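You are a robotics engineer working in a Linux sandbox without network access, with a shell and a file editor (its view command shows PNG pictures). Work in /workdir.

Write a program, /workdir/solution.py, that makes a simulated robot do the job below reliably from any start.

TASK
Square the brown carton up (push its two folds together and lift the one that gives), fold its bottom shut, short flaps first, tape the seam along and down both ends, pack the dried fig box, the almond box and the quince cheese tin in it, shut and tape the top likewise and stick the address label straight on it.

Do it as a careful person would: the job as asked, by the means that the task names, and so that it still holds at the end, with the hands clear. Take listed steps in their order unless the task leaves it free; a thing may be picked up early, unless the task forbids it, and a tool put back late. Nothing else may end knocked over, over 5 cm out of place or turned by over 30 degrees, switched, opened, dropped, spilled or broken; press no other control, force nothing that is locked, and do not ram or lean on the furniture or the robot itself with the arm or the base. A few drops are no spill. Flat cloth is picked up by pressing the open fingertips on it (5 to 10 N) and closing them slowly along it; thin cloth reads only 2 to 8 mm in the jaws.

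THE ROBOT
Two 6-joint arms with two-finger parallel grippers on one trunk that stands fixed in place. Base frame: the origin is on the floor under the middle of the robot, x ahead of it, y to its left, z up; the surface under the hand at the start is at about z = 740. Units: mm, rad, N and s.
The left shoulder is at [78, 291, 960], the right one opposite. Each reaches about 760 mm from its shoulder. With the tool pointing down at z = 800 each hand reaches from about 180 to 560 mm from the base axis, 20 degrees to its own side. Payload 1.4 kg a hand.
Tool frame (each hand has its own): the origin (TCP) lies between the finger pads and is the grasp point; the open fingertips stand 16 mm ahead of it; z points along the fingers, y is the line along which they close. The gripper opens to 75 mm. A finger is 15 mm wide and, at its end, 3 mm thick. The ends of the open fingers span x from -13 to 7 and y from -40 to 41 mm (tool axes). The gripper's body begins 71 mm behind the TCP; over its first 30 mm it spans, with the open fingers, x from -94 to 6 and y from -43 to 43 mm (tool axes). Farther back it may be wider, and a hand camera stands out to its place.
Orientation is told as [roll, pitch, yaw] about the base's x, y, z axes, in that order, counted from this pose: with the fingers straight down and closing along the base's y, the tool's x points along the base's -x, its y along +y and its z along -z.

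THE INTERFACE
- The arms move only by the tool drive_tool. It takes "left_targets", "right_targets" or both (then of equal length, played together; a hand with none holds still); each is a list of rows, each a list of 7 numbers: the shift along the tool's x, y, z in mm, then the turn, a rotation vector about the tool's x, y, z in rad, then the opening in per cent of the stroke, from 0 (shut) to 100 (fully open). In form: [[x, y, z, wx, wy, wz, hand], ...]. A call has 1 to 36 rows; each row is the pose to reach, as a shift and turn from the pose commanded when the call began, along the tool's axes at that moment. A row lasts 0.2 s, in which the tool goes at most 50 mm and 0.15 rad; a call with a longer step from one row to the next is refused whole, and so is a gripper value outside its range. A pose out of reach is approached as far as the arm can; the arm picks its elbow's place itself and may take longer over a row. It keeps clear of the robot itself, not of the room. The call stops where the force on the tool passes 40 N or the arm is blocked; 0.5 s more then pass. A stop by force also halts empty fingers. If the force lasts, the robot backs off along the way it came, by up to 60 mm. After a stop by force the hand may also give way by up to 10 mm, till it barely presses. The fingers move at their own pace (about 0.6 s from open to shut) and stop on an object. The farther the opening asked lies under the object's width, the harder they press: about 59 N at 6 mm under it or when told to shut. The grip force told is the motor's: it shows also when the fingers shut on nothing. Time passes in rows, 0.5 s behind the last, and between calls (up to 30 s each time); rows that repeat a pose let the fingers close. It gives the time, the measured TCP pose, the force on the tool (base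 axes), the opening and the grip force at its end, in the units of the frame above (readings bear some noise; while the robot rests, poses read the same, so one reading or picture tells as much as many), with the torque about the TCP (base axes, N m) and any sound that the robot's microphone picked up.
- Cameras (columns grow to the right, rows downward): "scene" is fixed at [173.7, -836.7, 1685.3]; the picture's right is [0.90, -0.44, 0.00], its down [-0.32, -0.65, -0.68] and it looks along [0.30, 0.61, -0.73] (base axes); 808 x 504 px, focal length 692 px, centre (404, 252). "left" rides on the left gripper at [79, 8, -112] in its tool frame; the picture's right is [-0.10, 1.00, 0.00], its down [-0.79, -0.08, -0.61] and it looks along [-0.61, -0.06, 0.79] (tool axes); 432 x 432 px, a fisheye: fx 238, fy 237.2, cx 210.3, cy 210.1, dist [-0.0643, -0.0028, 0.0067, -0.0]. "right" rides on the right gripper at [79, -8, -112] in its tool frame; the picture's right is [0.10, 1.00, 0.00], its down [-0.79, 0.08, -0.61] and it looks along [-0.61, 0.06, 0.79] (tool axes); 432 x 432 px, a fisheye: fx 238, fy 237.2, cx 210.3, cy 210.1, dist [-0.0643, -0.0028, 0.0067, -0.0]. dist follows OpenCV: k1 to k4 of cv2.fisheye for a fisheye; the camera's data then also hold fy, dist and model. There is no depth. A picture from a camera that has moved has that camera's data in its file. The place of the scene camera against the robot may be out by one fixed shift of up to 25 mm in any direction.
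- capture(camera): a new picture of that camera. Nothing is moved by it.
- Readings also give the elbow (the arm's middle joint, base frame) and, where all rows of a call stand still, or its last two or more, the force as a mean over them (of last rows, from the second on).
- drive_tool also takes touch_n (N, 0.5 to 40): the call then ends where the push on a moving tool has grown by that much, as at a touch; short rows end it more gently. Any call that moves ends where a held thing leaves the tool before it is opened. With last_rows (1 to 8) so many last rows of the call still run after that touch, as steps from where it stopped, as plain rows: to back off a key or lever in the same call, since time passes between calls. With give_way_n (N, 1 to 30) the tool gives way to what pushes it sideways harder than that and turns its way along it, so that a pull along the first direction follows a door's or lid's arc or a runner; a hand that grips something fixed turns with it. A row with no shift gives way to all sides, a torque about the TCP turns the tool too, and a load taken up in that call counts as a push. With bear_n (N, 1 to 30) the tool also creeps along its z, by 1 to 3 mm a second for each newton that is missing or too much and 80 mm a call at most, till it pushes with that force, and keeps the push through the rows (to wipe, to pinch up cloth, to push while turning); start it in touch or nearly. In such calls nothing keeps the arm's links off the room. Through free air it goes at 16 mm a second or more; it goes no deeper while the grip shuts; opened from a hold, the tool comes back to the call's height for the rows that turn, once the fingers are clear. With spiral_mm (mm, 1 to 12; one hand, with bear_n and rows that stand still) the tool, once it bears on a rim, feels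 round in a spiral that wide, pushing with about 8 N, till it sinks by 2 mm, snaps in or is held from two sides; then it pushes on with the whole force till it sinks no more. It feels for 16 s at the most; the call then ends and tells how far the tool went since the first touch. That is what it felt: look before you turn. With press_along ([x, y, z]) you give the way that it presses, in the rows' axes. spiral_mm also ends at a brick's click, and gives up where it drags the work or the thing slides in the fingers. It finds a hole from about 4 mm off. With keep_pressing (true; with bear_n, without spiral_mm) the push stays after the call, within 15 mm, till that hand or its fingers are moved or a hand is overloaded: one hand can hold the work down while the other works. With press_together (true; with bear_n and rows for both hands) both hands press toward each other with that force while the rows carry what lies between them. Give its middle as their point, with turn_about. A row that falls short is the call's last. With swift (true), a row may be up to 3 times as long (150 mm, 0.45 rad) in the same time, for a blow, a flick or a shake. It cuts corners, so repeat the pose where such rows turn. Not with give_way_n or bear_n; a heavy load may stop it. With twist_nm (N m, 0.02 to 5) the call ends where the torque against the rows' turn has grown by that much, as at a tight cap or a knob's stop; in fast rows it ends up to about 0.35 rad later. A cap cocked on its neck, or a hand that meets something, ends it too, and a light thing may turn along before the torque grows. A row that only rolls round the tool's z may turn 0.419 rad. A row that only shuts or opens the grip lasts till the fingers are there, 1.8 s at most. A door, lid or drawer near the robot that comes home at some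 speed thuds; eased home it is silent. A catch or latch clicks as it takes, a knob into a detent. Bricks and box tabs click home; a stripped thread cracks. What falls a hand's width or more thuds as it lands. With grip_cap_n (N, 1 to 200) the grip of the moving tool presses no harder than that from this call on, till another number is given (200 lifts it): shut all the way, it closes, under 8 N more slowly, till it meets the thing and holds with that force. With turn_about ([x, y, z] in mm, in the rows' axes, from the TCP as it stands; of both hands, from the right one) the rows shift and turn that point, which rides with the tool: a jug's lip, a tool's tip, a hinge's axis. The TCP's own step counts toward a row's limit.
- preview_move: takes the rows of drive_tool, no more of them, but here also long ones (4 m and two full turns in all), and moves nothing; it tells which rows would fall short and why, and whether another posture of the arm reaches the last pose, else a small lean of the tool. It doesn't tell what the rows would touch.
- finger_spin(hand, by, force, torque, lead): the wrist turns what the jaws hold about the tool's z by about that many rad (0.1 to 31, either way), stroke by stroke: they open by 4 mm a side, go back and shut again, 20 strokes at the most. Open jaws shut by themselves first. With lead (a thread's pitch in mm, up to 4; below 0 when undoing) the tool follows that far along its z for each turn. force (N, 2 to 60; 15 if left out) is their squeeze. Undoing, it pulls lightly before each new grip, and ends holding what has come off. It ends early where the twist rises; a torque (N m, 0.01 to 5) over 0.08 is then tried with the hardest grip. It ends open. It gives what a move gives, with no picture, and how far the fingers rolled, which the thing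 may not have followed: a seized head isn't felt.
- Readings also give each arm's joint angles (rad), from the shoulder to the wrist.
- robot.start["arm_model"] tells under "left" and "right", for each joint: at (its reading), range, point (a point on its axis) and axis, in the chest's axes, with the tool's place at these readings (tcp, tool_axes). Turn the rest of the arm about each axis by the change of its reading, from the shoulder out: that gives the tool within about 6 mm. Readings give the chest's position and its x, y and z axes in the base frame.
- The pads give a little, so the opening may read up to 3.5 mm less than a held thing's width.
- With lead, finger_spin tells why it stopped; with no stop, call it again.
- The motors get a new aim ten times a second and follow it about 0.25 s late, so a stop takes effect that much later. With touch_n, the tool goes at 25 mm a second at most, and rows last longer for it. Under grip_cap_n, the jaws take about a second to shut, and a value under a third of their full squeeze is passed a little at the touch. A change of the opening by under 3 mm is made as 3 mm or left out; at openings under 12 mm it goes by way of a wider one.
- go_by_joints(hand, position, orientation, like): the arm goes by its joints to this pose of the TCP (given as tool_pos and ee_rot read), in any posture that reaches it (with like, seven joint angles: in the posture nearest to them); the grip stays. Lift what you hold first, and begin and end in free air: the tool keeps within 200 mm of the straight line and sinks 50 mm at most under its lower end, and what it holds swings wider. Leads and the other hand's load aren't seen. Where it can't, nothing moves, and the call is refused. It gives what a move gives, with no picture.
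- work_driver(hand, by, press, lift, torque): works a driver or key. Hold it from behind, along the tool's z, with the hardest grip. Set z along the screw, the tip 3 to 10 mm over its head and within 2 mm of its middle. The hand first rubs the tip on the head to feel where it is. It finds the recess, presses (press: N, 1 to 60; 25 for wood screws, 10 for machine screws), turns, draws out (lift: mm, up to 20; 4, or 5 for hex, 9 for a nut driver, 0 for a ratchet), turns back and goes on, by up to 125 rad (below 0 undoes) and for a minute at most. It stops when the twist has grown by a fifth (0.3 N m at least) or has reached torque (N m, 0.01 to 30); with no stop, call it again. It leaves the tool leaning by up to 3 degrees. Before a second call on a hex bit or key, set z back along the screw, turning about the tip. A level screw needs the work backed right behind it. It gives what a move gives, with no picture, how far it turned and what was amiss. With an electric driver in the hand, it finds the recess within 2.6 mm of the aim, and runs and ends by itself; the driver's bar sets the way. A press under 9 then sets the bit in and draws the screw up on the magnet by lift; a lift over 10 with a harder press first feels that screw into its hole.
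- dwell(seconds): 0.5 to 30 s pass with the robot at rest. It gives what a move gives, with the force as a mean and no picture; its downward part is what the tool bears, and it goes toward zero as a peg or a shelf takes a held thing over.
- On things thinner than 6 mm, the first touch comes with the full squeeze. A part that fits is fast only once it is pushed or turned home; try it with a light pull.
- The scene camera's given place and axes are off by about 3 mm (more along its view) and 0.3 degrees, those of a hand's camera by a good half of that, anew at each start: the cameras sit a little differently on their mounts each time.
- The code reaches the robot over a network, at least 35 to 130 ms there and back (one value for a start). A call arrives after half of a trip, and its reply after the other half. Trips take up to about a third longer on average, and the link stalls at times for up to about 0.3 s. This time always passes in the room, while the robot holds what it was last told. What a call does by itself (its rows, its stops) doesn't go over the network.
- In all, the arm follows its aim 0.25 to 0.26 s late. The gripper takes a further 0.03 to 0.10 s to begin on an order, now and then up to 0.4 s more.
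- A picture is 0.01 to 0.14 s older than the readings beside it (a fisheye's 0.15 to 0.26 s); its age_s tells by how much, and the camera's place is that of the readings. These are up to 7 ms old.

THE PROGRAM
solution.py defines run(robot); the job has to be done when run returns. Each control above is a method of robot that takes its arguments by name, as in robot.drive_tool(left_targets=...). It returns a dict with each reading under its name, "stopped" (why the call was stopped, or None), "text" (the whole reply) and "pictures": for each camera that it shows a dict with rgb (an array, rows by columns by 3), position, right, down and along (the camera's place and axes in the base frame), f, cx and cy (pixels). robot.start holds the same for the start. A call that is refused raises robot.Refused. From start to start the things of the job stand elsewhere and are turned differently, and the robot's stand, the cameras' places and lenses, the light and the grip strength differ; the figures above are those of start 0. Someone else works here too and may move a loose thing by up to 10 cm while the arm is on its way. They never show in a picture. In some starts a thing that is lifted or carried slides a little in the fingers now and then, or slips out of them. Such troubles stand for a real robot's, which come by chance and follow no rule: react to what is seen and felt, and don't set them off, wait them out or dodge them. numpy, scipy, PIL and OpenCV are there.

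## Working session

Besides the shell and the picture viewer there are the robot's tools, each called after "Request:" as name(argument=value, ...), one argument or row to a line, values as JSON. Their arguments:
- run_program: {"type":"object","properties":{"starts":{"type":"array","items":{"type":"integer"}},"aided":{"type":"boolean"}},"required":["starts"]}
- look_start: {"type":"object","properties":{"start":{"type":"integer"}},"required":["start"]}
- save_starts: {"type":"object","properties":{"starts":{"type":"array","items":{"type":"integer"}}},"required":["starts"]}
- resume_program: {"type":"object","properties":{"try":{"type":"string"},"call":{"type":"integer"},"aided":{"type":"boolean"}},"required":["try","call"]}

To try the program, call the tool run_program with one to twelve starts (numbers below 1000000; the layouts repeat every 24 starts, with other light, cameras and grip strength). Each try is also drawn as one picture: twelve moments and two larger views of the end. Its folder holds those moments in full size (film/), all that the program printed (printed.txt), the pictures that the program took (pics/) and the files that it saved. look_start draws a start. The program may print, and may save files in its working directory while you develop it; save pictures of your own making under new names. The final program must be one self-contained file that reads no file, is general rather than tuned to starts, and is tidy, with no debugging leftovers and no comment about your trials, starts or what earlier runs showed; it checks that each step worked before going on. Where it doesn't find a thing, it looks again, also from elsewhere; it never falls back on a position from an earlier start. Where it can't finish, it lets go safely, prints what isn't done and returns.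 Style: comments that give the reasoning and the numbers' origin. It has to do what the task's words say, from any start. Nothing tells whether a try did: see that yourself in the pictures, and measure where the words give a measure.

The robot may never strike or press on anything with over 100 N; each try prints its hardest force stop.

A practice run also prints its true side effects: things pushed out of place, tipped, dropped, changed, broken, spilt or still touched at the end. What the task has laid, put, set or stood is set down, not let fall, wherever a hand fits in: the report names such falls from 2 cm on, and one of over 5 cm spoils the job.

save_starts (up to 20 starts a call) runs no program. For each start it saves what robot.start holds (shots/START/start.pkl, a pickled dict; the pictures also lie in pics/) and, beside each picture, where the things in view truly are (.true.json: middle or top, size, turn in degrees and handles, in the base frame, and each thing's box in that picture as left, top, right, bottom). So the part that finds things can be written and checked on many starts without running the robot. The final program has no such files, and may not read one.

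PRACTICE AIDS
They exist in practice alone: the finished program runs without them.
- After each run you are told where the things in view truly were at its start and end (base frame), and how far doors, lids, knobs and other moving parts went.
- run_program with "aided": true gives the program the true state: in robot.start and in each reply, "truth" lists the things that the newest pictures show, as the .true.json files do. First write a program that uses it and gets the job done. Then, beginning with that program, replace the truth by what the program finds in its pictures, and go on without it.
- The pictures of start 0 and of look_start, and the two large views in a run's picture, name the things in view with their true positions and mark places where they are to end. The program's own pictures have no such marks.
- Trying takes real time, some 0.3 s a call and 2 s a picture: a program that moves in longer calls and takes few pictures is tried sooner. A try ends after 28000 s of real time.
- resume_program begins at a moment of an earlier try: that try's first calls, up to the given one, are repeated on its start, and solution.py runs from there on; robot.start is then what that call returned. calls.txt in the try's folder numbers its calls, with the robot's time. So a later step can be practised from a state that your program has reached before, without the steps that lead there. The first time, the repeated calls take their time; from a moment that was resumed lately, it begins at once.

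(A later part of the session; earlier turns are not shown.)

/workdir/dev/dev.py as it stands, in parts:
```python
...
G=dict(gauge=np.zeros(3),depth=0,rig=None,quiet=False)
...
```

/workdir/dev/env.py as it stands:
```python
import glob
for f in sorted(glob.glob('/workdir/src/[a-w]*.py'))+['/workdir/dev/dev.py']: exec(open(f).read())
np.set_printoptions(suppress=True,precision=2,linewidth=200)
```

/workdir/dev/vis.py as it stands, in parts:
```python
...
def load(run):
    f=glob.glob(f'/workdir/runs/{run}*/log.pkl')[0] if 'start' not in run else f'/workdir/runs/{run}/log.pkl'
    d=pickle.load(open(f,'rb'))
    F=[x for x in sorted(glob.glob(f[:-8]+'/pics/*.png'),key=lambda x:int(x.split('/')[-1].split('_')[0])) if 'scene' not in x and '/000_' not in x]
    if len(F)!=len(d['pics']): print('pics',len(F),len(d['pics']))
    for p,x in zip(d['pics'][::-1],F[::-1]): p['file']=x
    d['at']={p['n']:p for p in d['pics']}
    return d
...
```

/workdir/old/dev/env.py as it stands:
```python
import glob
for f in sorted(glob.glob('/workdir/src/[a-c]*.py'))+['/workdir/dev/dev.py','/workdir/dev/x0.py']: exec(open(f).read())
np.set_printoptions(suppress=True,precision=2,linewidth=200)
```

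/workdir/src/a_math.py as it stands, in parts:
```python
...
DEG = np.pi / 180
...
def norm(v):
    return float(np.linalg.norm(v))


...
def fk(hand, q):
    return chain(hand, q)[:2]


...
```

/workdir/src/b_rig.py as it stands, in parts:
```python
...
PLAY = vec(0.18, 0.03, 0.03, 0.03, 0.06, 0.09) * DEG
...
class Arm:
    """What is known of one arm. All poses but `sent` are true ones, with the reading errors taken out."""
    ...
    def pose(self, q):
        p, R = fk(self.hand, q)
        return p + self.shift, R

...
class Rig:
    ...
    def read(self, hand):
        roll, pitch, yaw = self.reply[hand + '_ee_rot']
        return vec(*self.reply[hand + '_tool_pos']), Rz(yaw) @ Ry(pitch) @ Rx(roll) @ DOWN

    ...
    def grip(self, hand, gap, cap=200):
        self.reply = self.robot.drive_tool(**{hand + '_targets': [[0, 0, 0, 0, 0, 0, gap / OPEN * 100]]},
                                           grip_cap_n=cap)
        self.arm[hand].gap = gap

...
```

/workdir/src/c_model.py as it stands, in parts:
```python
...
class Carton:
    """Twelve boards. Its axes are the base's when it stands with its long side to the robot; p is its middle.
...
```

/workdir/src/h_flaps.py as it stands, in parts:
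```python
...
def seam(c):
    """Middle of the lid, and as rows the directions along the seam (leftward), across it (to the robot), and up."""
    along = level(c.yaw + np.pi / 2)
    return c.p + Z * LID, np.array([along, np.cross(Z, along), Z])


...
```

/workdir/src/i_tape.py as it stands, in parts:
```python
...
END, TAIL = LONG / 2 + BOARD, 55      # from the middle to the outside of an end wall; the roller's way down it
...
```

View /workdir/v/s.png

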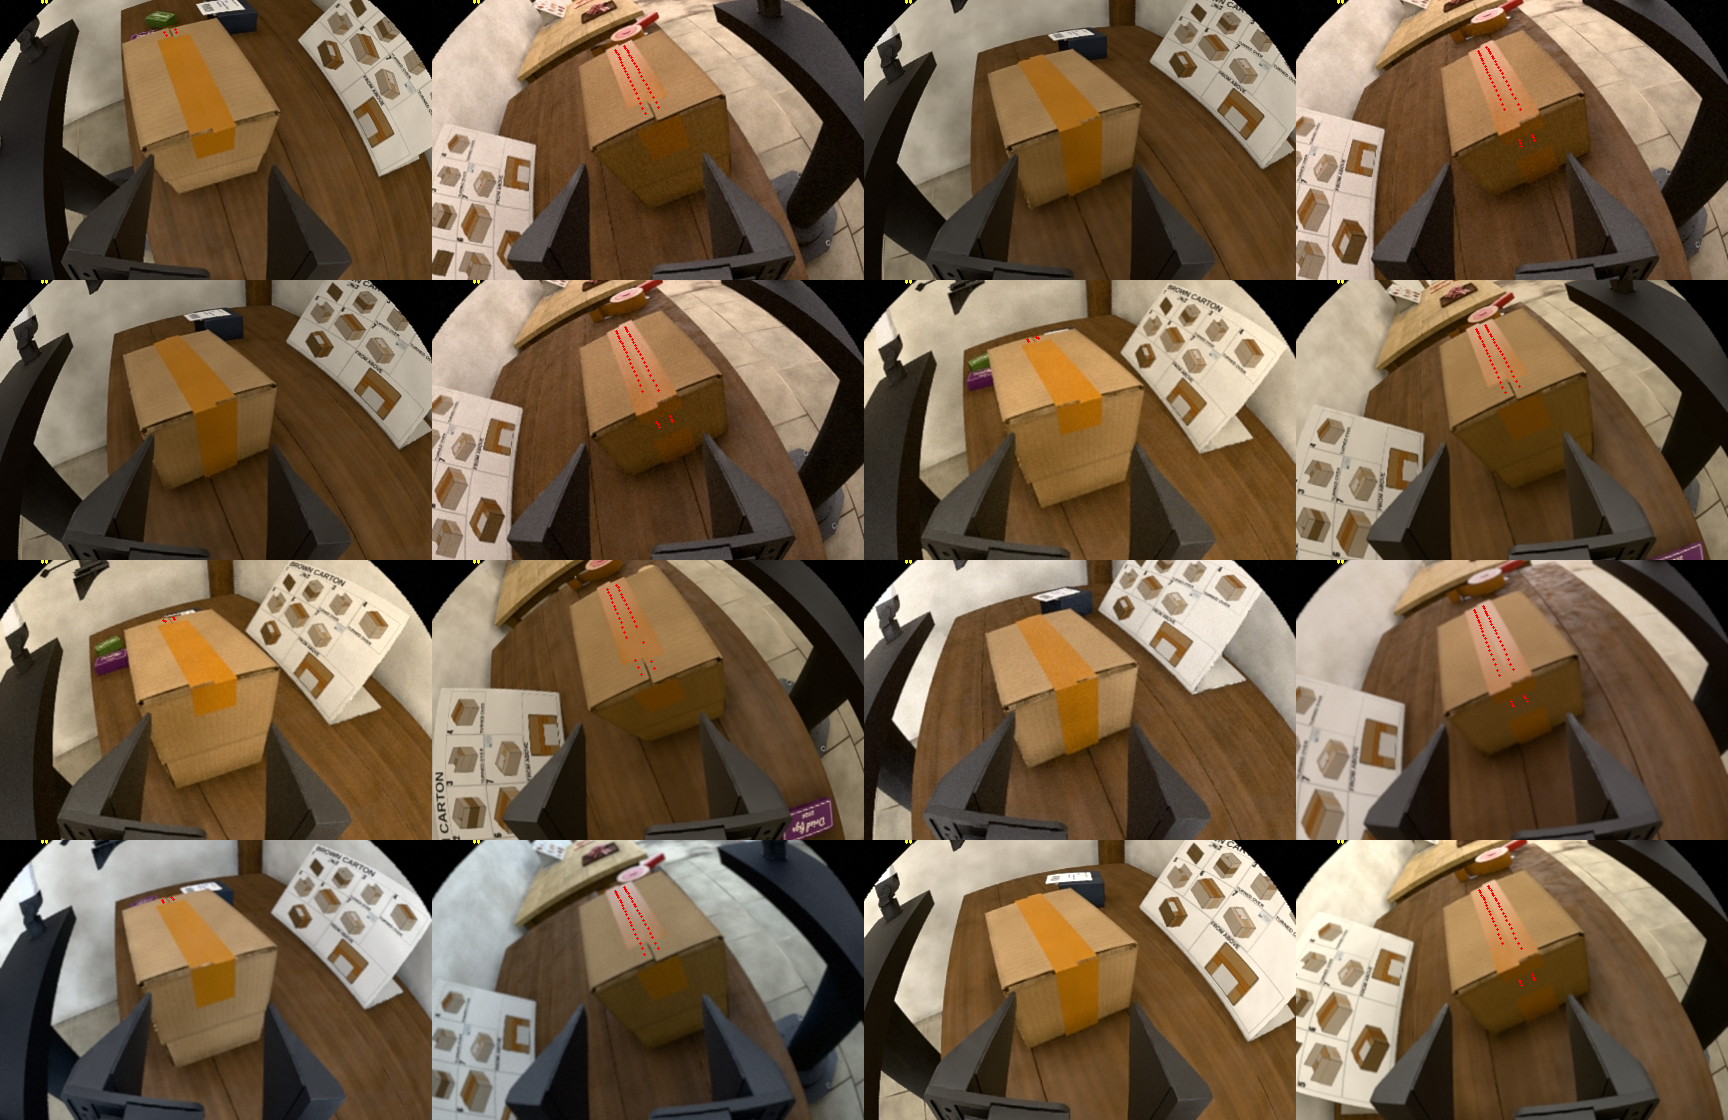

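```bash
cd /workdir && export OMP_NUM_THREADS=1 && python3 dev/tc.py 081 | cut -c1-45; diff old/src_081/b_rig.py src/b_rig.py | head -70; cat dev/calls.py; python3 dev/calls.py 085_start48 right 315 346
```

```text
26 512 3 #####|###################|##### ...#
26 974 2 #####|###################|##### ####
27 361 2 #####|###################|##### ####
27 716 2 #####|###################|##### ####
30 341 2 #####|###################|##### ####
30 688 2 #####|###################|##### ####
34 341 2 #####|###################|##### ####
34 692 2 #####|###################|##### ####
35 339 2 #####|###################|##### ####
35 711 2 #####|###################|##### ####
36 382 2 #####|###################|##### ####
36 725 2 #####|###################|##### ####
37 375 2 #####|###################|##### ####
37 737 2 #####|###################|##### ####
45 332 2 #####|###################|##### ####
45 734 2 #####|###################|##### ####
46 343 2 #####|###################|##### ####
46 690 2 #####|###################|##### ####
47 347 2 #####|###################|##### ####
47 705 2 #####|###################|##### ####
77a78,81
>     def guess_command(self, q):
>         self.unsure, self.sent = True, fk(self.hand, q)
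>         self.aim = self.pose(q - self.lead(q + self.offset, self.sense, self.push))
> 
198c202
<         """The same posture with the big joints pulling against their friction and the wrist resting on its own.
---
>         """The same posture with the elbow pulling against its friction, and shoulder and wrist resting on theirs.
200c204
<         The robot takes the arm for blocked if a call ends with the tool more than 25 mm and 4 mm a newton behind
---
>         The robot may take the arm for blocked if a call ends with the tool more than 25 mm and 4 mm a newton behind
208c212
<         new = np.where(abs(strain * STIFFNESS) > 0.3, np.sign(strain) * (1, 1, 1, -2, -1, -1), sense)
---
>         new = np.where(abs(strain * STIFFNESS) > 0.3, np.sign(strain) * (1, -1.3, 1.3, -2.5, -1, -1), sense)
236c240
<                     self.after_stop(h, start, 'measured one' in stopped)
---
>                     self.after_stop(h, start)
237a242,243
>             if 'measured one' in stopped:
>                 self.after_reset()
242,243c248,249
<     def after_stop(self, hand, start, reset):
<         """A stop leaves the command on the row's line as far as the tool got, or puts it on the measured pose."""
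---
>     def after_stop(self, hand, start):
>         """A stop leaves the command on the row's line as far as the tool got (0.1 rad count as 30 mm)."""
245,259c251,259
<         arm.unsure = True
<         if reset:
<             arm.sent, arm.push = (p, R), np.zeros(3)
<         else:
<             line, spin = arm.sent[0] - start[0], rotvec(start[1].T @ arm.sent[1])
<             got = ((p - start[0]) @ line + 9e4 * rotvec(start[1].T @ R) @ spin) / max(line @ line + 9e4 * spin @ spin, 1e-9)
<             arm.sent = start[0] + line * got, start[1] @ rot(spin * np.clip(got, 0, 1))
<         q = ik(hand, *arm.sent)[0]
<         arm.aim = arm.pose(q - arm.lead(q + arm.offset, arm.sense, arm.push))
< 
<     def feel(self, hand):
<         """The force with which the hand's spot presses, from how far the soft joints stay behind their aim."""
<         arm, q = self.arm[hand], self.posture(hand)
<         levers = np.array([joint_torque(hand, q, axis, arm.spot) for axis in (X, Y, Z)]).T / STIFFNESS[:, None]
<         return arm.push + np.linalg.lstsq(levers, arm.joints(*arm.aim) - q, rcond=None)[0]
---
>         line, spin = arm.sent[0] - start[0], rotvec(start[1].T @ arm.sent[1])
>         got = ((p - start[0]) @ line + 9e4 * rotvec(start[1].T @ R) @ spin) / max(line @ line + 9e4 * spin @ spin, 1e-9)
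>         arm.guess_command(ik(hand, start[0] + line * got, start[1] @ rot(spin * np.clip(got, 0, 1)))[0])
> 
>     def after_reset(self):
>         """Some stops put the commands of both hands on their measured poses. A load then sags by 3/4 of its strain."""
>         for hand, arm in self.arm.items():
>             q, arm.push = ik(hand, *self.read(hand))[0], NOTHING
>             arm.guess_command(q + 0.75 * arm.strain(q, NOTHING))
import pickle,sys,numpy as np
run,h,a,b=sys.argv[1],sys.argv[2],int(sys.argv[3]),int(sys.argv[4]); d=pickle.load(open(f'/workdir/runs/{run}/log.pkl','rb')); P={(p['n'],p['h']):p for p in d.get('plays',[])}
for e in d['log']:
    if a<=e['n']<=b and e['name']!='capture':
        r=e['r']; p=P.get((e['n'],h)); f=lambda v:np.round(v).astype(int)
        print(e['n'],[w for w in p['who'] if w not in('w','go','move','tries')][:1] if p else '-',f(r[h+'_tool_pos']),f(np.degrees(r[h+'_ee_rot'])),'F',f(r[h+'_wrist_force']),'w',r[h+'_grip_width'],'miss',f(p['miss']) if p else '',r.get('heard') or '')
315 ['roll'] [ 457 -200 1128] [-170  -85  176] F [-2 -2 -5] w 21.8 miss [-2  8 -3] 
316 ['roll'] [ 458 -198 1127] [-169  -84  174] F [ 0 -1  2] w 21.8 miss [-5  5 -4] rip
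317 ['roll'] [ 457 -180 1127] [-172  -83  177] F [ 0 -2  2] w 21.8 miss [-3  3 -4] rip
318 ['roll'] [ 455 -155 1127] [-171  -83  176] F [-2 -3 -1] w 21.8 miss [-3  0 -5] rip
319 - [ 455 -155 1128] [-171  -83  177] F [-1 -3  0] w 21.8 miss  
320 - [ 455 -155 1128] [-171  -83  177] F [-1 -3 -1] w 21.8 miss  
321 - [ 455 -155 1128] [-171  -83  177] F [-1 -1  0] w 21.8 miss  
322 ['roll'] [ 449  -69 1130] [-114  -72  120] F [-2 -4 -2] w 21.8 miss [-3  4 -5] rip, rip
323 ['roll'] [ 442   33 1111] [-101  -52  109] F [-2 -4 -2] w 21.8 miss [-1  8 -6] rip, rip
324 ['roll'] [ 437  117 1068] [-95 -31 104] F [-2 -5 -1] w 21.8 miss [-1  7 -7] rip
325 ['roll'] [432 187 993] [-91  -6 103] F [-1 -5  1] w 21.8 miss [ 0  5 -6] rip
326 - [432 188 993] [-91  -6 103] F [-2 -5  0] w 21.8 miss  
327 - [432 188 993] [-91  -6 103] F [-1 -5  1] w 21.8 miss  
328 - [432 188 993] [-91  -6 103] F [-1 -5  1] w 21.8 miss  
329 - [431 188 993] [-91  -6 103] F [-1 -5  0] w 21.8 miss  
330 ['roll'] [430 197 992] [-91  -5 103] F [-2 -8 -3] w 21.8 miss [ 0  5 -5] 
331 ['roll'] [442 201 992] [-91  -5 100] F [-3 -6 -2] w 21.8 miss [0 6 0] 
332 ['roll'] [442 207 991] [-91  -5 100] F [-3 -8 -2] w 21.8 miss [1 6 1] 
333 ['roll'] [438 213 986] [-91  -5 100] F [-2 -8 -2] w 21.8 miss [ 0  7 -4] 
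334 ['roll'] [439 217 983] [-91  -5 100] F [-2 -8 -2] w 21.8 miss [ 1  5 -4] 
335 ['roll'] [438 223 980] [-91  -5 100] F [-2 -8 -4] w 21.8 miss [ 0  6 -5] 
336 ['roll'] [440 217 965] [-90  -2 101] F [ 2 10 -6] w 21.8 miss [ 1  8 -3] 
337 ['roll'] [441 214 962] [-91  -6 101] F [ 0  5 -4] w 21.8 miss [ 3 10 -4] snap, rip
338 ['roll'] [445 208 963] [-91  -5  99] F [-4 -5 -3] w 21.8 miss [3 6 4] rip
339 ['roll'] [444 207 934] [-91  -5 100] F [-2  2 -1] w 21.8 miss [3 5 5] rip, rip
340 ['roll'] [438 224 929] [-90  -5  99] F [-3 -6  0] w 21.8 miss [-2  1  5] 
341 - [438 225 929] [-90  -5  99] F [-2 -6 -2] w 21.8 miss  
342 - [438 225 929] [-90  -5  99] F [-2 -6 -2] w 21.8 miss  
343 ['roll'] [ 441  125 1056] [-99 -53 105] F [-2 -2 -4] w 21.8 miss [1 4 1] 
344 ['roll'] [ 434  155 1098] [-101  -54  106] F [ 0 -2 -5] w 21.8 miss [0 2 5] 
345 ['roll'] [ 435  164 1148] [-100  -55  105] F [ 1  4 -3] w 21.8 miss [0 2 5] snap
346 ['roll'] [ 434  167 1173] [-100  -54  106] F [-1 -5 -6] w 21.8 miss [0 2 1] 
```

```bash
cd /workdir && dev/L 081_start28 'mark bfold' 150 | grep -vE '^ *\[#|choose' | head -60; cat dev/z5.py; for r in 082 083 084; do grep -c STOP runs/${r}_start28/log.txt; done; head -50 runs/084_start28/log.txt | cut -c1-170
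```

```text
== mark bfold call 265 t=635 cpu 32
tape ([452 -94] 5d) t=635 #265
 take right gun ([-80 -28 -6] R) t=635 #265
 hold_shut t=662 #275
 lay_tape . t=676 #284
 STOP #285 stopped in row 4 (right hand): the arm was blocked; the commanded pose is now the measured one
 tear_off . t=678 #285
 STOP #287 stopped in row 7 (right hand): the arm was blocked; the commanded pose is now the measured one
 !!RETRY stopped in row 7 (right hand): the arm was blocked; the commanded pose is now the measured one
 hold_shut t=698 #294
 !!RETRY the long flaps do not go down
 hold_shut t=726 #307
 !!RETRY the long flaps do not go down
 hold_shut t=754 #320
 !!RETRY the long flaps do not go down
 hold_shut t=781 #333
 !!RETRY the long flaps do not go down
Stopped: the long flaps do not go down.
put right gun@[421 -588]34 t=806 #345
== mark btape call 356 t=831 cpu 42
return_gun t=831 #356
 take right gun ([-95 -28 -6] R) t=831 #356
 put right gun@[519 -376]-4 t=840 #362
== mark over call 370 t=850 cpu 43
== mark fig call 371 t=853 cpu 43
Not done: tape the bottom; turn the carton over; pack the fig box; pack the almond box; pack the tin; fold the top shut; tape the top; stick the label
END t=853 calls 371 cpu 43
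def exp(g):
    survey(g); park_gun(g); flat=g.carton; virt=standing(vec(454,-90),3.5*DEG,False).but(skew=88*DEG); g.carton=virt
    grip,=taping_grip(g)[1]; g.carton=flat; fetch_gun(g,grip); g.carton=virt; a=g.arm['right']; G['quiet']=True
    for stage in ((-END-ROLLER_RADIUS-10,-TAIL,0,0,0),(-END,30,0,0,0)):
        way=Roller(g).ways(stage)[0]
        with suppress(Retry): g.travel('right',way)
        q=a.joints(*way[:2]); st=a.strain(q,NOTHING); print('strain',st/DEG,q)
        def cmd(s): return fk('right',q+st-a.offset+(DRAG+PLAY)*np.array(s))
        def trial(states,n=2):
            out=''
            for k in range(n):
                if a.unsure or k==0: a.sent=cmd([0]*6); g.anchor('right')
                p0,R0=a.sent; pre=[cmd(np.array([1,-1,-1,-2,1,1])*(1,-2,2)[k])]*2
                P=pre+[cmd(s) for s in states]; rows=[[*R0.T@(p-p0),*rotvec(R0.T@R),0] for p,R in P]
                with contextlib.redirect_stdout(None): r=g.reply=g.robot.drive_tool(right_targets=rows)
                a.sent=P[-1]; a.unsure=bool(r['stopped'])
                lag=P[-1][0]-vec(*r['right_tool_pos']); F=vec(*r['right_wrist_force'])
                out+=f" | STOP {norm(lag)-33:.0f}" if r['stopped'] else f" | {norm(lag):.0f} {np.round(F).astype(int)} ex{norm(lag)-25-4*norm(F):.0f}"
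            print(states[-1],out)
        for big in product((1,-1),repeat=3): trial([[*big,2,0,0]],3)
        for s in ([0,-1,1,2,0,0],[0,1,-1,2,0,0],[0,-1.5,1.5,2,0,0],[0,1.5,-1.5,2,0,0],[0,-1,1,1,0,0],[0,1,-1,1,0,0],[0,1,-1,3,0,0],[0,-1,1,3,0,0]): trial([s],3)
20
18
16
survey  t=0 #0
   gauge [-16.  -5.  -0.] carton carton@[358 -84] -15 table x>190 y -860..600 fig@[422 219]-65 almond@[350 344]22 tin@[ 279 -311]0 label@[551 261]19 gun@[ 522 -371]-4 lea
park_gun  t=76 #47
   choose r 1.00 (([-95 -28  -6] R))
   choose r 1.00 (gun@[ 418 -586]35)
  take right gun ([-95 -28  -6] R) t=76 #47
     [#51] gun@[ 517 -376]-4 err [-7.9 -2.8 -0.5] -0.2
  put right gun@[ 418 -586]35 t=93 #54
 choose r 1.00 (([-80 -28  -6] R))
 choose r 1.00 ()
take right gun ([-80 -28  -6] R) t=103 #61
     [#65] gun@[ 422 -588]34 err [-5.3 -5.9 -1.2] -0.6
strain [ 0.   -1.18 -1.37 -5.83 -0.08 -0.3 ] [ 0.13 -0.24  2.65 -0.97  1.64 -0.01]
[1, 1, 1, 2, 0, 0]  | STOP 32 | 43 [-3 -2 -4] ex-5 | 32 [-1  2  0] ex-2
[1, 1, -1, 2, 0, 0]  | 43 [-2  0 -6] ex-8 | 51 [-2 -2 -8] ex-8 | 42 [-1  1 -4] ex-1
[1, -1, 1, 2, 0, 0]  | 40 [ 5  0 -7] ex-20 | 46 [ 4 -2 -7] ex-12 | STOP 34
[1, -1, -1, 2, 0, 0]  | 50 [ 0  1 -7] ex-5 | 53 [  3  -1 -10] ex-15 | 41 [-2  0 -6] ex-8
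[-1, 1, 1, 2, 0, 0]  | 34 [ 2  0 -3] ex-5 | 45 [ 3  0 -9] ex-20 | 32 [0 0 0] ex5
[-1, 1, -1, 2, 0, 0]  | 43 [-1  0 -8] ex-15 | 50 [-1 -1 -8] ex-5 | 40 [-4  1 -3] ex-6
[-1, -1, 1, 2, 0, 0]  | 41 [ 8  0 -4] ex-18 | STOP 50 | 34 [ 0  1 -1] ex2
[-1, -1, -1, 2, 0, 0]  | 45 [ 0  0 -5] ex-1 | STOP 53 | STOP 40
[0, -1, 1, 2, 0, 0]  | STOP 41 | 51 [ 3 -2 -9] ex-12 | 36 [ 4  2 -3] ex-12
[0, 1, -1, 2, 0, 0]  | 43 [-2  2 -8] ex-16 | 51 [ 0  0 -8] ex-6 | 38 [-3  0 -2] ex-0
[0, -1.5, 1.5, 2, 0, 0]  | STOP 41 | 48 [ 3  0 -8] ex-13 | STOP 38
[0, 1.5, -1.5, 2, 0, 0]  | 43 [-3  0 -7] ex-11 | 48 [ 0 -2 -9] ex-12 | 39 [ 0  1 -4] ex-1
[0, -1, 1, 1, 0, 0]  | STOP 41 | STOP 50 | 35 [ 4  1 -3] ex-12
[0, 1, -1, 1, 0, 0]  | 43 [-4  0 -5] ex-8 | 50 [-3 -1 -8] ex-8 | 38 [-2  0  0] ex3
[0, 1, -1, 3, 0, 0]  | 36 [-1  0 -6] ex-12 | 49 [  0  -1 -10] ex-15 | 38 [-2  0 -2] ex2
[0, -1, 1, 3, 0, 0]  | 39 [ 4  0 -4] ex-10 | 45 [ 4 -2 -7] ex-14 | 38 [ 4  1 -4] ex-12
strain [ 0.   -1.18 -1.48 -5.76 -0.13 -0.3 ] [ 0.22 -0.39  2.38 -0.56  1.73 -0.02]
[1, 1, 1, 2, 0, 0]  | STOP 37 | STOP 46 | 31 [ 0  0 -1] ex1
[1, 1, -1, 2, 0, 0]  | 43 [-2 -1 -8] ex-14 | 53 [ 1 -1 -8] ex-3 | 41 [-3  0 -4] ex-5
[1, -1, 1, 2, 0, 0]  | STOP 41 | STOP 50 | 39 [2 1 0] ex5
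[1, -1, -1, 2, 0, 0]  | STOP 50 | STOP 58 | STOP 42
[-1, 1, 1, 2, 0, 0]  | 36 [-2  1 -1] ex1 | 43 [ 2  0 -5] ex-3 | 31 [1 2 0] ex-2
[-1, 1, -1, 2, 0, 0]  | 44 [-5  1 -8] ex-20 | STOP 51 | 44 [-3  0 -7] ex-11
[-1, -1, 1, 2, 0, 0]  | STOP 42 | 52 [ 5  2 -4] ex1 | 38 [ 0  1 -4] ex-2
[-1, -1, -1, 2, 0, 0]  | STOP 48 | STOP 58 | 46 [-4  2 -7] ex-12
[0, -1, 1, 2, 0, 0]  | 39 [ 2  1 -4] ex-7 | STOP 49 | 36 [ 2  1 -2] ex-1
[0, 1, -1, 2, 0, 0]  | 40 [-3 -2 -6] ex-14 | 54 [ 0 -1 -8] ex-3 | 39 [-4  0 -8] ex-20
[0, -1.5, 1.5, 2, 0, 0]  | 39 [ 3  2 -1] ex0 | 45 [ 4  0 -4] ex-2 | 36 [ 1  1 -2] ex-1
[0, 1.5, -1.5, 2, 0, 0]  | 43 [-2  0 -6] ex-8 | 51 [ -2   0 -10] ex-13 | 41 [-3  0 -4] ex-4
[0, -1, 1, 1, 0, 0]  | STOP 44 | 52 [ 3 -1 -7] ex-3 | STOP 36
[0, 1, -1, 1, 0, 0]  | 46 [-4  0 -6] ex-6 | 56 [-4 -1 -7] ex-2 | 41 [-4  1 -5] ex-9
[0, 1, -1, 3, 0, 0]  | 40 [-1  2 -7] ex-16 | 51 [-2 -2 -8] ex-10 | 41 [-3  1 -2] ex-1
[0, -1, 1, 3, 0, 0]  | STOP 39 | STOP 48 | STOP 38
END t=302 calls 220 cpu 10
```

```bash
cd /workdir && export OMP_NUM_THREADS=1 && cat > /tmp/blk.py <<'E'
import pickle,glob,numpy as np,re
for f in sorted(glob.glob('/workdir/runs/0[6-8][0-9]*/log.pkl')):
    run=f.split('/')[-2]
    if run[:3] in('082','083','084','076','077','078','079'): continue
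    try: d=pickle.load(open(f,'rb'))
    except Exception: continue
    for e in d['log']:
        r=e['r']
        if r.get('stopped') and 'blocked' in r['stopped'] and 15<r['right_grip_width']<26:
            print(run,e['n'],np.round(r['right_tool_pos']),np.round(np.degrees(r['right_ee_rot'])),np.round(r['right_wrist_force']))
E
python3 /tmp/blk.py | head -50; cat > /tmp/lag.py <<'E'
exec(open('/workdir/dev/vis.py').read())
run,a,b=sys.argv[1],int(sys.argv[2]),int(sys.argv[3]); d=pickle.load(open(f'/workdir/runs/{run}/log.pkl','rb')); R={e['n']:e['r'] for e in d['log']}
for p in d['plays']:
    if p['h']=='right' and a<=p['n']<=b:
        lag=norm(fk('right',p['sent'])[0]-fk('right',p['read'])[0]); F=norm(R[p['n']]['right_wrist_force'])
        print(p['n'],np.round(fk('right',p['read'])[0]),'lag %.0f F %.1f ex %.0f'%(lag,F,lag-25-4*F),p['sense'].round(1),p['push'].round(1))
E
python3 /tmp/lag.py 085_start52 315 358
```

```text
064_start1 345 [ 501. -800. 1132.] [  86.  -60. -159.] [ 1. -1. -2.]
064_start4 335 [ 446. -207. 1105.] [ 173.  -78. -169.] [ 0.  0. -2.]
064_start4 348 [ 454. -269. 1061.] [ 166.  -77. -160.] [-1. -0. -1.]
064_start4 355 [ 454. -269. 1065.] [ 169.  -77. -162.] [ 0.  0. -0.]
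064_start4 375 [ 452. -252. 1067.] [ 170.  -76. -163.] [ 0. -0. -2.]
064_start4 387 [ 460. -273. 1064.] [ 172.  -77. -166.] [ 0. -0. -2.]
066_start4 75 [ 460. -261. 1102.] [ 171.  -76. -163.] [ 0. -0. -2.]
067_start4 77 [ 461. -259. 1098.] [ 171.  -77. -162.] [ 0.  0. -0.]
067_start4 80 [ 460. -258. 1100.] [ 171.  -77. -162.] [ 1. -0. -2.]
067_start4 89 [ 462. -263. 1098.] [ 168.  -77. -161.] [-0.  1. -1.]
067_start4 92 [ 461. -260. 1099.] [ 167.  -77. -159.] [-1.  0. -2.]
067_start4 96 [ 461. -261. 1070.] [ 166.  -77. -159.] [-1.  0. -2.]
067_start4 99 [ 460. -260. 1068.] [ 166.  -77. -158.] [-1. -1. -1.]
067_start4 108 [ 462. -262. 1070.] [ 167.  -77. -160.] [-0. -0. -1.]
067_start4 111 [ 461. -262. 1067.] [ 166.  -77. -159.] [-0.  0. -1.]
067_start4 113 [ 460. -263. 1042.] [ 166.  -77. -158.] [-0.  0. -1.]
068_start4 78 [ 460. -260. 1129.] [ 170.  -76. -162.] [-1.  0. -2.]
068_start4 80 [ 458. -259. 1102.] [ 170.  -77. -162.] [-0. -0. -2.]
068_start4 83 [ 457. -259. 1110.] [ 171.  -76. -163.] [-1. -0. -2.]
068_start4 88 [ 457. -260. 1109.] [ 172.  -76. -164.] [ 0.  1. -1.]
068_start4 91 [ 458. -259. 1098.] [ 170.  -77. -161.] [-0.  0. -1.]
068_start4 94 [ 457. -259. 1109.] [ 171.  -76. -162.] [-0.  0. -2.]
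068_start4 102 [ 458. -258. 1107.] [ 172.  -76. -163.] [ 0. -1. -2.]
068_start4 104 [ 459. -258. 1094.] [ 170.  -78. -162.] [ 0. -0. -2.]
068_start4 107 [ 458. -258. 1108.] [ 172.  -76. -163.] [ 0. -0. -2.]
068_start4 112 [ 458. -258. 1106.] [ 171.  -76. -162.] [-0.  0. -2.]
068_start4 115 [ 458. -258. 1109.] [ 172.  -76. -163.] [-0.  0. -1.]
068_start4 117 [ 459. -258. 1100.] [ 171.  -77. -162.] [-1. -1. -1.]
069_start4 84 [ 459. -262. 1127.] [ 172.  -76. -164.] [ 0.  1. -1.]
069_start4 88 [ 458. -261. 1126.] [ 172.  -76. -164.] [-0.  0. -1.]
069_start4 99 [ 454. -258. 1116.] [ 171.  -76. -163.] [-0.  0. -2.]
069_start4 103 [ 456. -258. 1120.] [ 170.  -76. -162.] [-0.  0. -1.]
069_start4 107 [ 455. -256. 1126.] [ 172.  -75. -163.] [ 0. -1. -1.]
069_start4 111 [ 453. -260. 1136.] [ 173.  -74. -165.] [-0.  1. -2.]
069_start4 120 [ 458. -262. 1112.] [ 170.  -78. -162.] [ 0.  1. -0.]
069_start4 129 [ 455. -256. 1134.] [ 175.  -74. -166.] [ 0. -1. -1.]
069_start4 133 [ 460. -256. 1112.] [ 170.  -78. -161.] [-0. -1. -2.]
069_start4 137 [ 458. -253. 1140.] [ 173.  -74. -164.] [ 1.  0. -2.]
069_start4 141 [ 459. -258. 1126.] [ 171.  -76. -163.] [ 0. -0. -1.]
069_start4 145 [ 457. -258. 1129.] [ 172.  -75. -163.] [-0.  1. -2.]
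069_start4 154 [ 458. -259. 1128.] [ 173.  -76. -165.] [-0.  1. -2.]
069_start4 158 [ 457. -254. 1134.] [ 173.  -75. -164.] [-0. -0. -2.]
069_start4 162 [ 458. -256. 1113.] [ 170.  -77. -161.] [-1. -1. -1.]
069_start4 166 [ 461. -258. 1102.] [ 168.  -79. -159.] [ 0. -0. -2.]
070_start4 82 [ 459. -258. 1131.] [ 172.  -75. -164.] [-1. -0. -2.]
070_start4 83 [ 460. -258. 1097.] [ 162.  -81. -154.] [-0.  0. -2.]
070_start4 86 [ 462. -256. 1114.] [ 170.  -77. -161.] [ 0.  1. -2.]
070_start4 90 [ 457. -258. 1123.] [ 171.  -76. -162.] [ 1.  0. -2.]
070_start4 94 [ 457. -253. 1116.] [ 169.  -76. -160.] [ 0.  0. -1.]
070_start4 98 [ 454. -256. 1116.] [ 167.  -77. -158.] [ 1.  0. -2.]
317 [ 464. -274. 1075.] lag 45 F 5.3 ex -2 [ 1.   1.3 -1.3  2.5  1.  -1. ] [0. 0. 0.]
318 [ 465. -274. 1084.] lag 47 F 5.9 ex -1 [ 1.   1.3 -1.3  2.5  1.  -1. ] [0. 0. 0.]
320 [ 459. -256. 1084.] lag 42 F 8.1 ex -15 [ 1.   1.3 -1.3  2.5  1.  -1. ] [0. 0. 0.]
321 [ 459. -248. 1082.] lag 41 F 6.7 ex -10 [ 1.   1.3 -1.3  2.5  1.  -1. ] [0. 0. 0.]
322 [ 457. -234. 1112.] lag 54 F 10.1 ex -11 [ 1.   1.3 -1.3  2.5  1.  -1. ] [-0.5  5.5  0.7]
323 [ 456. -235. 1128.] lag 50 F 9.0 ex -11 [ 1.   1.3 -1.3  2.5  1.  -1. ] [-0.4  4.5  0.7]
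324 [ 457. -236. 1132.] lag 46 F 6.4 ex -5 [ 1.   1.3 -1.3  2.5 -1.  -1. ] [-0.2  2.   0.7]
325 [ 456. -234. 1143.] lag 37 F 5.4 ex -9 [ 1.   1.3 -1.3  2.5  1.  -1. ] [-0.1  1.8  0.3]
326 [ 456. -225. 1149.] lag 35 F 4.3 ex -7 [ 1.   1.3 -1.3  2.5  1.  -1. ] [-0.1  1.8  0.3]
327 [ 455. -207. 1151.] lag 33 F 5.7 ex -14 [ 1.  -0.1 -1.   1.   1.  -1. ] [-0.1  1.3 -2.5]
328 [ 455. -196. 1148.] lag 11 F 3.8 ex -29 [ 1.  1.  1. -1.  1. -1.] [-0.1  1.  -6. ]
329 [ 453. -179. 1148.] lag 8 F 3.9 ex -33 [ 1.  1. -0. -1.  1. -1.] [-0.1  1.  -6. ]
330 [ 452. -151. 1148.] lag 6 F 4.6 ex -38 [ 1.  1. -1. -1.  1. -1.] [-0.1  1.  -6. ]
333 [ 443.  -66. 1147.] lag 4 F 3.8 ex -36 [ 1.  1. -1. -1.  1. -1.] [-0.1  1.  -6. ]
334 [ 434.   33. 1125.] lag 6 F 5.5 ex -41 [ 1.  1. -1. -1.  1. -1.] [-0.1  1.  -6. ]
335 [ 428.  112. 1079.] lag 8 F 5.5 ex -40 [ 1.  1. -1.  1.  1. -1.] [-0.1  1.  -5.5]
336 [ 421.  177. 1005.] lag 8 F 7.3 ex -46 [ 1.  1. -1.  1.  1. -1.] [-0.1  1.  -5. ]
341 [ 419.  189. 1004.] lag 17 F 6.8 ex -35 [ 1.  1. -1.  1.  1. -1.] [-0.1  1.  -2. ]
342 [ 428.  193. 1005.] lag 16 F 5.6 ex -31 [-1.   1.  -1.   1.   1.  -0.5] [-0.1  1.  -1.5]
343 [ 428.  199. 1003.] lag 15 F 7.5 ex -40 [ 0.2  1.  -1.   1.   1.  -0.1] [-0.1  1.  -1.5]
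344 [425. 206. 997.] lag 19 F 7.9 ex -38 [ 1.   1.  -1.   1.   1.   0.8] [-0.1  1.  -1.5]
345 [426. 210. 996.] lag 19 F 8.0 ex -38 [ 1.   1.  -1.   1.   1.   0.9] [-0.1  1.  -1.5]
346 [424. 216. 992.] lag 19 F 8.7 ex -41 [ 1.   1.  -1.   1.   1.   0.1] [-0.1  1.  -1.5]
347 [427. 209. 978.] lag 36 F 9.8 ex -29 [-1. -1.  1. -1. -1. -1.] [ 0.  -0.5 -0.3]
348 [427. 206. 976.] lag 22 F 2.5 ex -13 [-1.  1.  1. -1.  1.  1.] [ 0.1 -1.5 -0.3]
349 [430. 203. 963.] lag 28 F 2.7 ex -8 [-1.   1.3 -1.3 -1.  -1.   1. ] [ 0.3 -4.  -0.3]
350 [429. 202. 938.] lag 28 F 4.7 ex -16 [-1.   1.3 -0.5 -1.  -1.   1. ] [ 0.4 -4.5 -0.3]
351 [427. 218. 937.] lag 19 F 11.2 ex -51 [ 1.   1.3 -1.3  1.   1.   1. ] [0. 0. 0.]
354 [ 432.  125. 1064.] lag 27 F 6.0 ex -22 [-1.   1.3 -1.3  2.5 -1.   1. ] [0. 0. 0.]
355 [ 424.  156. 1105.] lag 23 F 6.7 ex -28 [ 1.   1.3 -1.3  2.5  1.   1. ] [0. 0. 0.]
356 [ 423.  166. 1152.] lag 28 F 6.2 ex -22 [ 1.   1.3 -1.3  2.5  1.   1. ] [0. 0. 0.]
357 [ 422.  166. 1184.] lag 26 F 8.5 ex -33 [ 1.   1.3 -1.3  2.5  0.2  1. ] [0. 0. 0.]
```

```bash
cd /workdir && export OMP_NUM_THREADS=1 && cat > dev/lw.py <<'E'
# lw.py run : the roller's way over the left edge (read), for each taping
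exec(open('/workdir/dev/vis.py').read())
for f in sorted(glob.glob(f'/workdir/runs/{sys.argv[1]}*/log.txt')):
    run=f.split('/')[-2]; d=pickle.load(open(f[:-3]+'pkl','rb')); L=open(f).read(); R={e['n']:e['r'] for e in d['log']}
    for a,b in re.findall(r'hold_beside .*?#(\d+)\n(?:.*\n)*?  tear_off .*#(\d+)',L):
        a,b=int(a),int(b); pic=[p for p in d['pics'] if p['n']<a and p['cam']=='right'][-1]; A=Arm('right'); A.__dict__.update(pic['arm'])
        c=Carton(**pic['prior']); middle,S=seam(c); out=[]
        for p in d['plays']:
            if p['h']=='right' and a-1<=p['n']<=b and 'roll' in p['who']:
                P,Q=A.pose(p['read']+A.offset-PLAY*p['sense']); x=S@(P+Q@A.spot-middle); G=Q@A.grip[1].T
                h=R[p['n']].get('heard') or ''
                out.append(f"{x[0]-END:.0f},{x[2]:.0f}"+('*' if abs(p['sense']).max()>1.01 else '')+('S' if 'snap' in h else 'r' if 'rip' in h else '')+(f"<{(S@G[:,2])[0]/DEG:.0f},{(S@G[:,2])[2]/DEG:.0f}>" if len(out) in(1,) or p['n']>=b-1 else ''))
        print(run[9:],a,'B' if c.p[2]>830 else 'T',' '.join(out))
E
python3 dev/lw.py 081; echo; python3 dev/lw.py 085
```

```text
26 482 B -41,8r -14,8r<1,-0> -5,9 0,9 6,8 13,1 16,-2 22,-8 16,-13 16,-16 7,-23r<5,-0> 7,-51r<3,0>
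26 944 T -44,7r -14,8r<2,-0> -6,9 -1,9 5,7 11,1 14,-2 18,-6 15,-13r 14,-14 13,-26r<-1,-0> 12,-56r<-1,0>
27 332 B -42,6r -14,5r<1,-0> -6,6 1,6 7,5 14,-3 17,-9 15,-12 14,-16r 10,-29r<3,0> 9,-50r<3,0>
27 687 T -43,7r -15,5r<1,-0> -6,7 -1,7 4,7 13,-0 17,-7 11,-1 14,-3r 13,-4<-4,-0> 13,-65S<-2,1>
30 311 B -42,6r -17,4r<0,0> -7,5 -1,5 3,5 9,5 18,-3 23,-15 20,-24r 18,-16 7,-26r<4,0> 6,-53r<3,0>
30 658 T -45,5r -16,4r<1,-0> -9,5 -1,5 4,5 10,3 18,-6 22,-14 20,-16r 19,-20 17,-26r<-2,-0> 15,-56r<-2,0>
34 312 B -46,6r -19,6r<1,-0> -10,8 -4,8 1,8 10,-2 15,-9 13,-12 12,-17r 4,-29r<5,-0> 5,-54r<4,0>
34 663 T -45,7r -16,7r<1,0> -7,8 -1,9 7,4 12,-2 16,-7 13,-9 13,-22 12,-29r<-2,0> 10,-49r<-2,0>
35 310 B -44,5r -16,5r<1,-0> -5,7 -2,7 3,7 11,0 16,-12 15,-12r 15,-22 6,-29r<5,0> 6,-54r<4,0>
35 682 T -42,5r -15,5r<1,-0> -7,7 1,7 9,0 14,-3 18,-9 15,-8 14,-21r 14,-28r<-2,-0> 12,-50r<-1,-0>
36 352 B -47,7r -17,9r<2,-0> -10,10 -3,10 4,5 7,2 11,-1 17,-2 9,-11 9,-24r 1,-23<4,0> 1,-46r<3,-0>
36 696 T -45,5r -19,7r<2,0> -10,8 -5,9 -0,6 7,-0 11,-5 4,0 9,-23r 8,-32r<-0,-0> 5,-50r<0,0>
37 346 B -44,4r -17,3r<1,-0> -7,5 -2,5 2,5 13,-4 18,-14 16,-18r 15,-22 9,-29r<4,0> 9,-55r<3,0>
37 708 T -37,11r -6,7r<4,1> 2,9 7,9 10,9 23,1 27,-10 26,-11r 25,-21 24,-29r<1,1> 24,-52r<1,1>
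45 303 B -44,9r -15,8r<1,-0> -6,10 1,10 6,9 13,3 17,-2 15,-1 14,-27r 10,-27<3,0> 8,-51r<3,0>
45 705 T -43,8r -14,7r<1,0> -4,9 0,8 5,8 16,-3 19,-13 16,-11 16,-20r 15,-29r<-2,0> 14,-50r<-1,-0>
46 314 B -44,9r -17,9r<8,2> -9,11 -1,11 5,10 14,-1 18,-6 14,-13 14,-21r 6,-26r<11,1> 6,-52r<10,2>
46 661 T -43,9r -14,9r<1,0> -6,10 0,11 6,10 16,1 18,-4 15,-8 14,-17r 14,-31r<-2,-0> 12,-50r<-1,0>
47 317 B -44,5r -15,5r<1,0> -6,6 1,6 5,6 10,6 19,-4 24,-15 20,-20r 20,-19 11,-24r<4,-0> 10,-56r<3,0>
47 674 T -38,3r -16,3r<0,-0> -6,5 -2,5 3,4 9,4 15,-2 20,-6 25,-7 20,-13r 19,-15 17,-26<-2,-1> 15,-55r<-2,0>

48 325 B -44,7r -16,8r<1,-0> -8,9 -1,9 4,8 10,2 14,-1 19,-4 13,-9 13,-22S 7,-21*r<5,-0> 5,-50*r<4,-0>
48 409 B -44,8r -15,8r<3,0> -5,9 2,9 7,5 10,2 16,0 21,-5 13,-14 13,-19r 8,-25*r<6,0> 8,-44*r<6,0>
48 744 T -40,8r -15,8r<1,0> -6,9 -1,10 3,10 13,2 17,-3 10,2 11,-0r 10,-0<-3,-0> 9,-2<-3,-0>
48 827 T -43,8r -14,8r<1,-0> -5,9 -1,10 6,7 13,1 17,-5 11,0 10,-1 9,-1<-3,-0> 9,-3<-3,-0>
48 910 T -43,8r -16,7r<1,-0> -6,9 0,9 10,2 14,-3 10,-1 13,-23 12,-27r<-3,-0> 12,-53*r<-2,-0>
49 356 B -42,9r -18,9r<1,0> -7,10 -1,10 3,10 10,5 15,1 19,-2 16,-10r 16,-13 11,-32*r<3,0> 11,-52*r<3,0>
49 694 T -41,10r -15,8r<1,-0> -5,10 1,10 5,10 13,5 16,2 21,-3 19,-11r 18,-13 16,-24r<-0,-0> 14,-57r<-0,0>
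50 396 B -44,5r -16,5r<1,-0> -8,7 -1,7 3,7 10,3 15,-3 20,-6 15,-11S 16,-17 9,-26*r<5,0> 7,-52*r<4,0>
50 490 B -39,0 -19,3<-0,-1> -8,5 -2,0 3,-2 7,-5 13,-6 17,-7 21,-8 6,-9 7,-18 -1,-29*<3,0> -2,-54*<3,0>
50 573 B -39,5 -14,5<1,-0> -7,8 -0,6 6,5 9,3 14,-1S 19,-4 24,-3 29,-3 34,-3 15,-12* 15,-14r 8,-27*r<4,0> 8,-48*r<4,0>
52 336 B -50,7r -24,9r<1,0> -14,11 -6,11 -2,10 4,3 8,1 14,-3 7,-10 7,-19 3,-30*r<4,0> 2,-54*r<4,0>
52 678 T -42,9r -17,9r<1,0> -8,11 -1,12 6,9 12,3 17,-3 9,3 10,1r 8,0<-2,0> 8,-3<-2,0>
52 762 T -40,9r -18,9r<1,0> -7,11 -2,12 -0,11 11,5 15,0 21,-4 16,-10r 15,-20 13,-23r<-1,-0> 13,-56r<-2,0>
53 349 B -44,7r -18,7r<1,-0> -7,9 -1,9 3,9 9,8 15,2 20,-3 24,-4 19,-15*r 19,-15 8,-31*r<4,0> 7,-56*r<3,0>
53 686 T -43,8r -16,8r<1,0> -8,10 -1,10 6,9 11,4 15,1 19,-1 23,-0 28,-2 34,-3 18,-11r 17,-17 16,-29*r<-1,-0> 15,-58*r<-1,0>
55 298 B -43,10r -17,10r<1,0> -7,12 1,12 7,8 12,2 16,-2 13,-4 13,-25 10,-30*r<5,0> 10,-53*r<4,0>
55 626 T -43,10r -16,10r<2,0> -7,12 -0,12 6,9 10,5 16,4 20,-1 14,-5r 13,-19 11,-32r<-1,-0> 11,-52*r<-2,0>
56 316 B -43,8r -17,7r<1,-0> -9,9 -1,9 3,9 10,5 15,1 19,-2 25,-0 29,-0 33,-0 17,-9S 17,-15 13,-31*r<4,0> 11,-52*r<4,-0>
56 404 B -45,8r -17,8r<0,0> -8,9 -1,10 6,8 11,2 15,-2 20,-7 14,-14 14,-18r 10,-28*r<3,-0> 9,-52*r<2,-0>
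56 767 T -42,7r -18,6r<1,-0> -7,8 -2,8 1,8 10,3 15,-2 18,-6 16,-6r 16,-19 15,-29r<-2,-0> 12,-55*r<-2,0>
57 325 B -41,7r -15,6r<1,-0> -7,7 0,7 5,7 11,4 17,-2 22,-5 27,-6 17,-10S 17,-15 10,-30*r<5,-0> 7,-54*r<4,0>
61 383 B -41,6r -17,6r<6,2> -7,7 -1,7 2,8 10,5 18,-7 16,-11r 15,-16 9,-29*r<9,2> 8,-50*r<9,1>
61 720 T -42,4r -20,5r<1,-0> -9,7 -3,8 -1,7 10,2 15,-3 18,-6 12,-1r 11,-3r 9,-4<-2,-1> 9,-6<-2,-0>
61 804 T -41,4r -17,3r<1,-0> -8,5 -2,5 2,5 9,3 15,-5 19,-9 17,-13r 16,-15 14,-28r<-2,-0> 11,-54*r<-2,0>
62 311 B -40,8r -17,7r<1,0> -8,8 0,9 4,9 10,7 15,1 20,-3 25,-2 30,-4 19,-11*S 18,-14 10,-30*r<5,1> 8,-52*r<4,0>
62 397 B -42,8r -15,8r<1,0> -7,9 0,10 6,9 12,2 16,-3 13,-2r 15,-23r 11,-34*<4,0> 7,-51*r<5,0>
62 728 T -42,7r -17,8r<2,0> -7,9 -5,9 1,9 9,6 13,1 17,-4 15,-7r 15,-17 13,-24r<-1,-0> 12,-58*r<-1,0>
63 327 B -43,6r -18,6r<1,-0> -8,8 -4,8 0,7 7,6 13,-1 18,-8 15,-13r 15,-16 4,-31*r<4,0> 4,-52*r<3,0>
63 665 T -38,7r -16,6r<1,0> -6,8 -4,8 -0,8 10,6 16,-3r 19,-6 18,-13r 17,-15 16,-30r<-1,-0> 14,-52r<-1,0>
64 365 B -43,7r -16,7r<1,-0> -7,9 0,8 6,5 12,-0 15,-4 10,0 9,-1r 6,-0*<2,-0> 6,-4*<1,-0>
64 448 B -40,7r -13,7r<1,-0> -4,8 3,7 9,2 14,-2 17,-6 14,-8 14,-19r 10,-31*r<3,0> 9,-50*r<2,0>
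64 810 T -41,7r -15,7r<1,-0> -6,8 -1,8 3,8 10,2 15,-2 20,-6 16,-10r 15,-18 14,-27r<-1,-0> 14,-52*r<-2,0>
```

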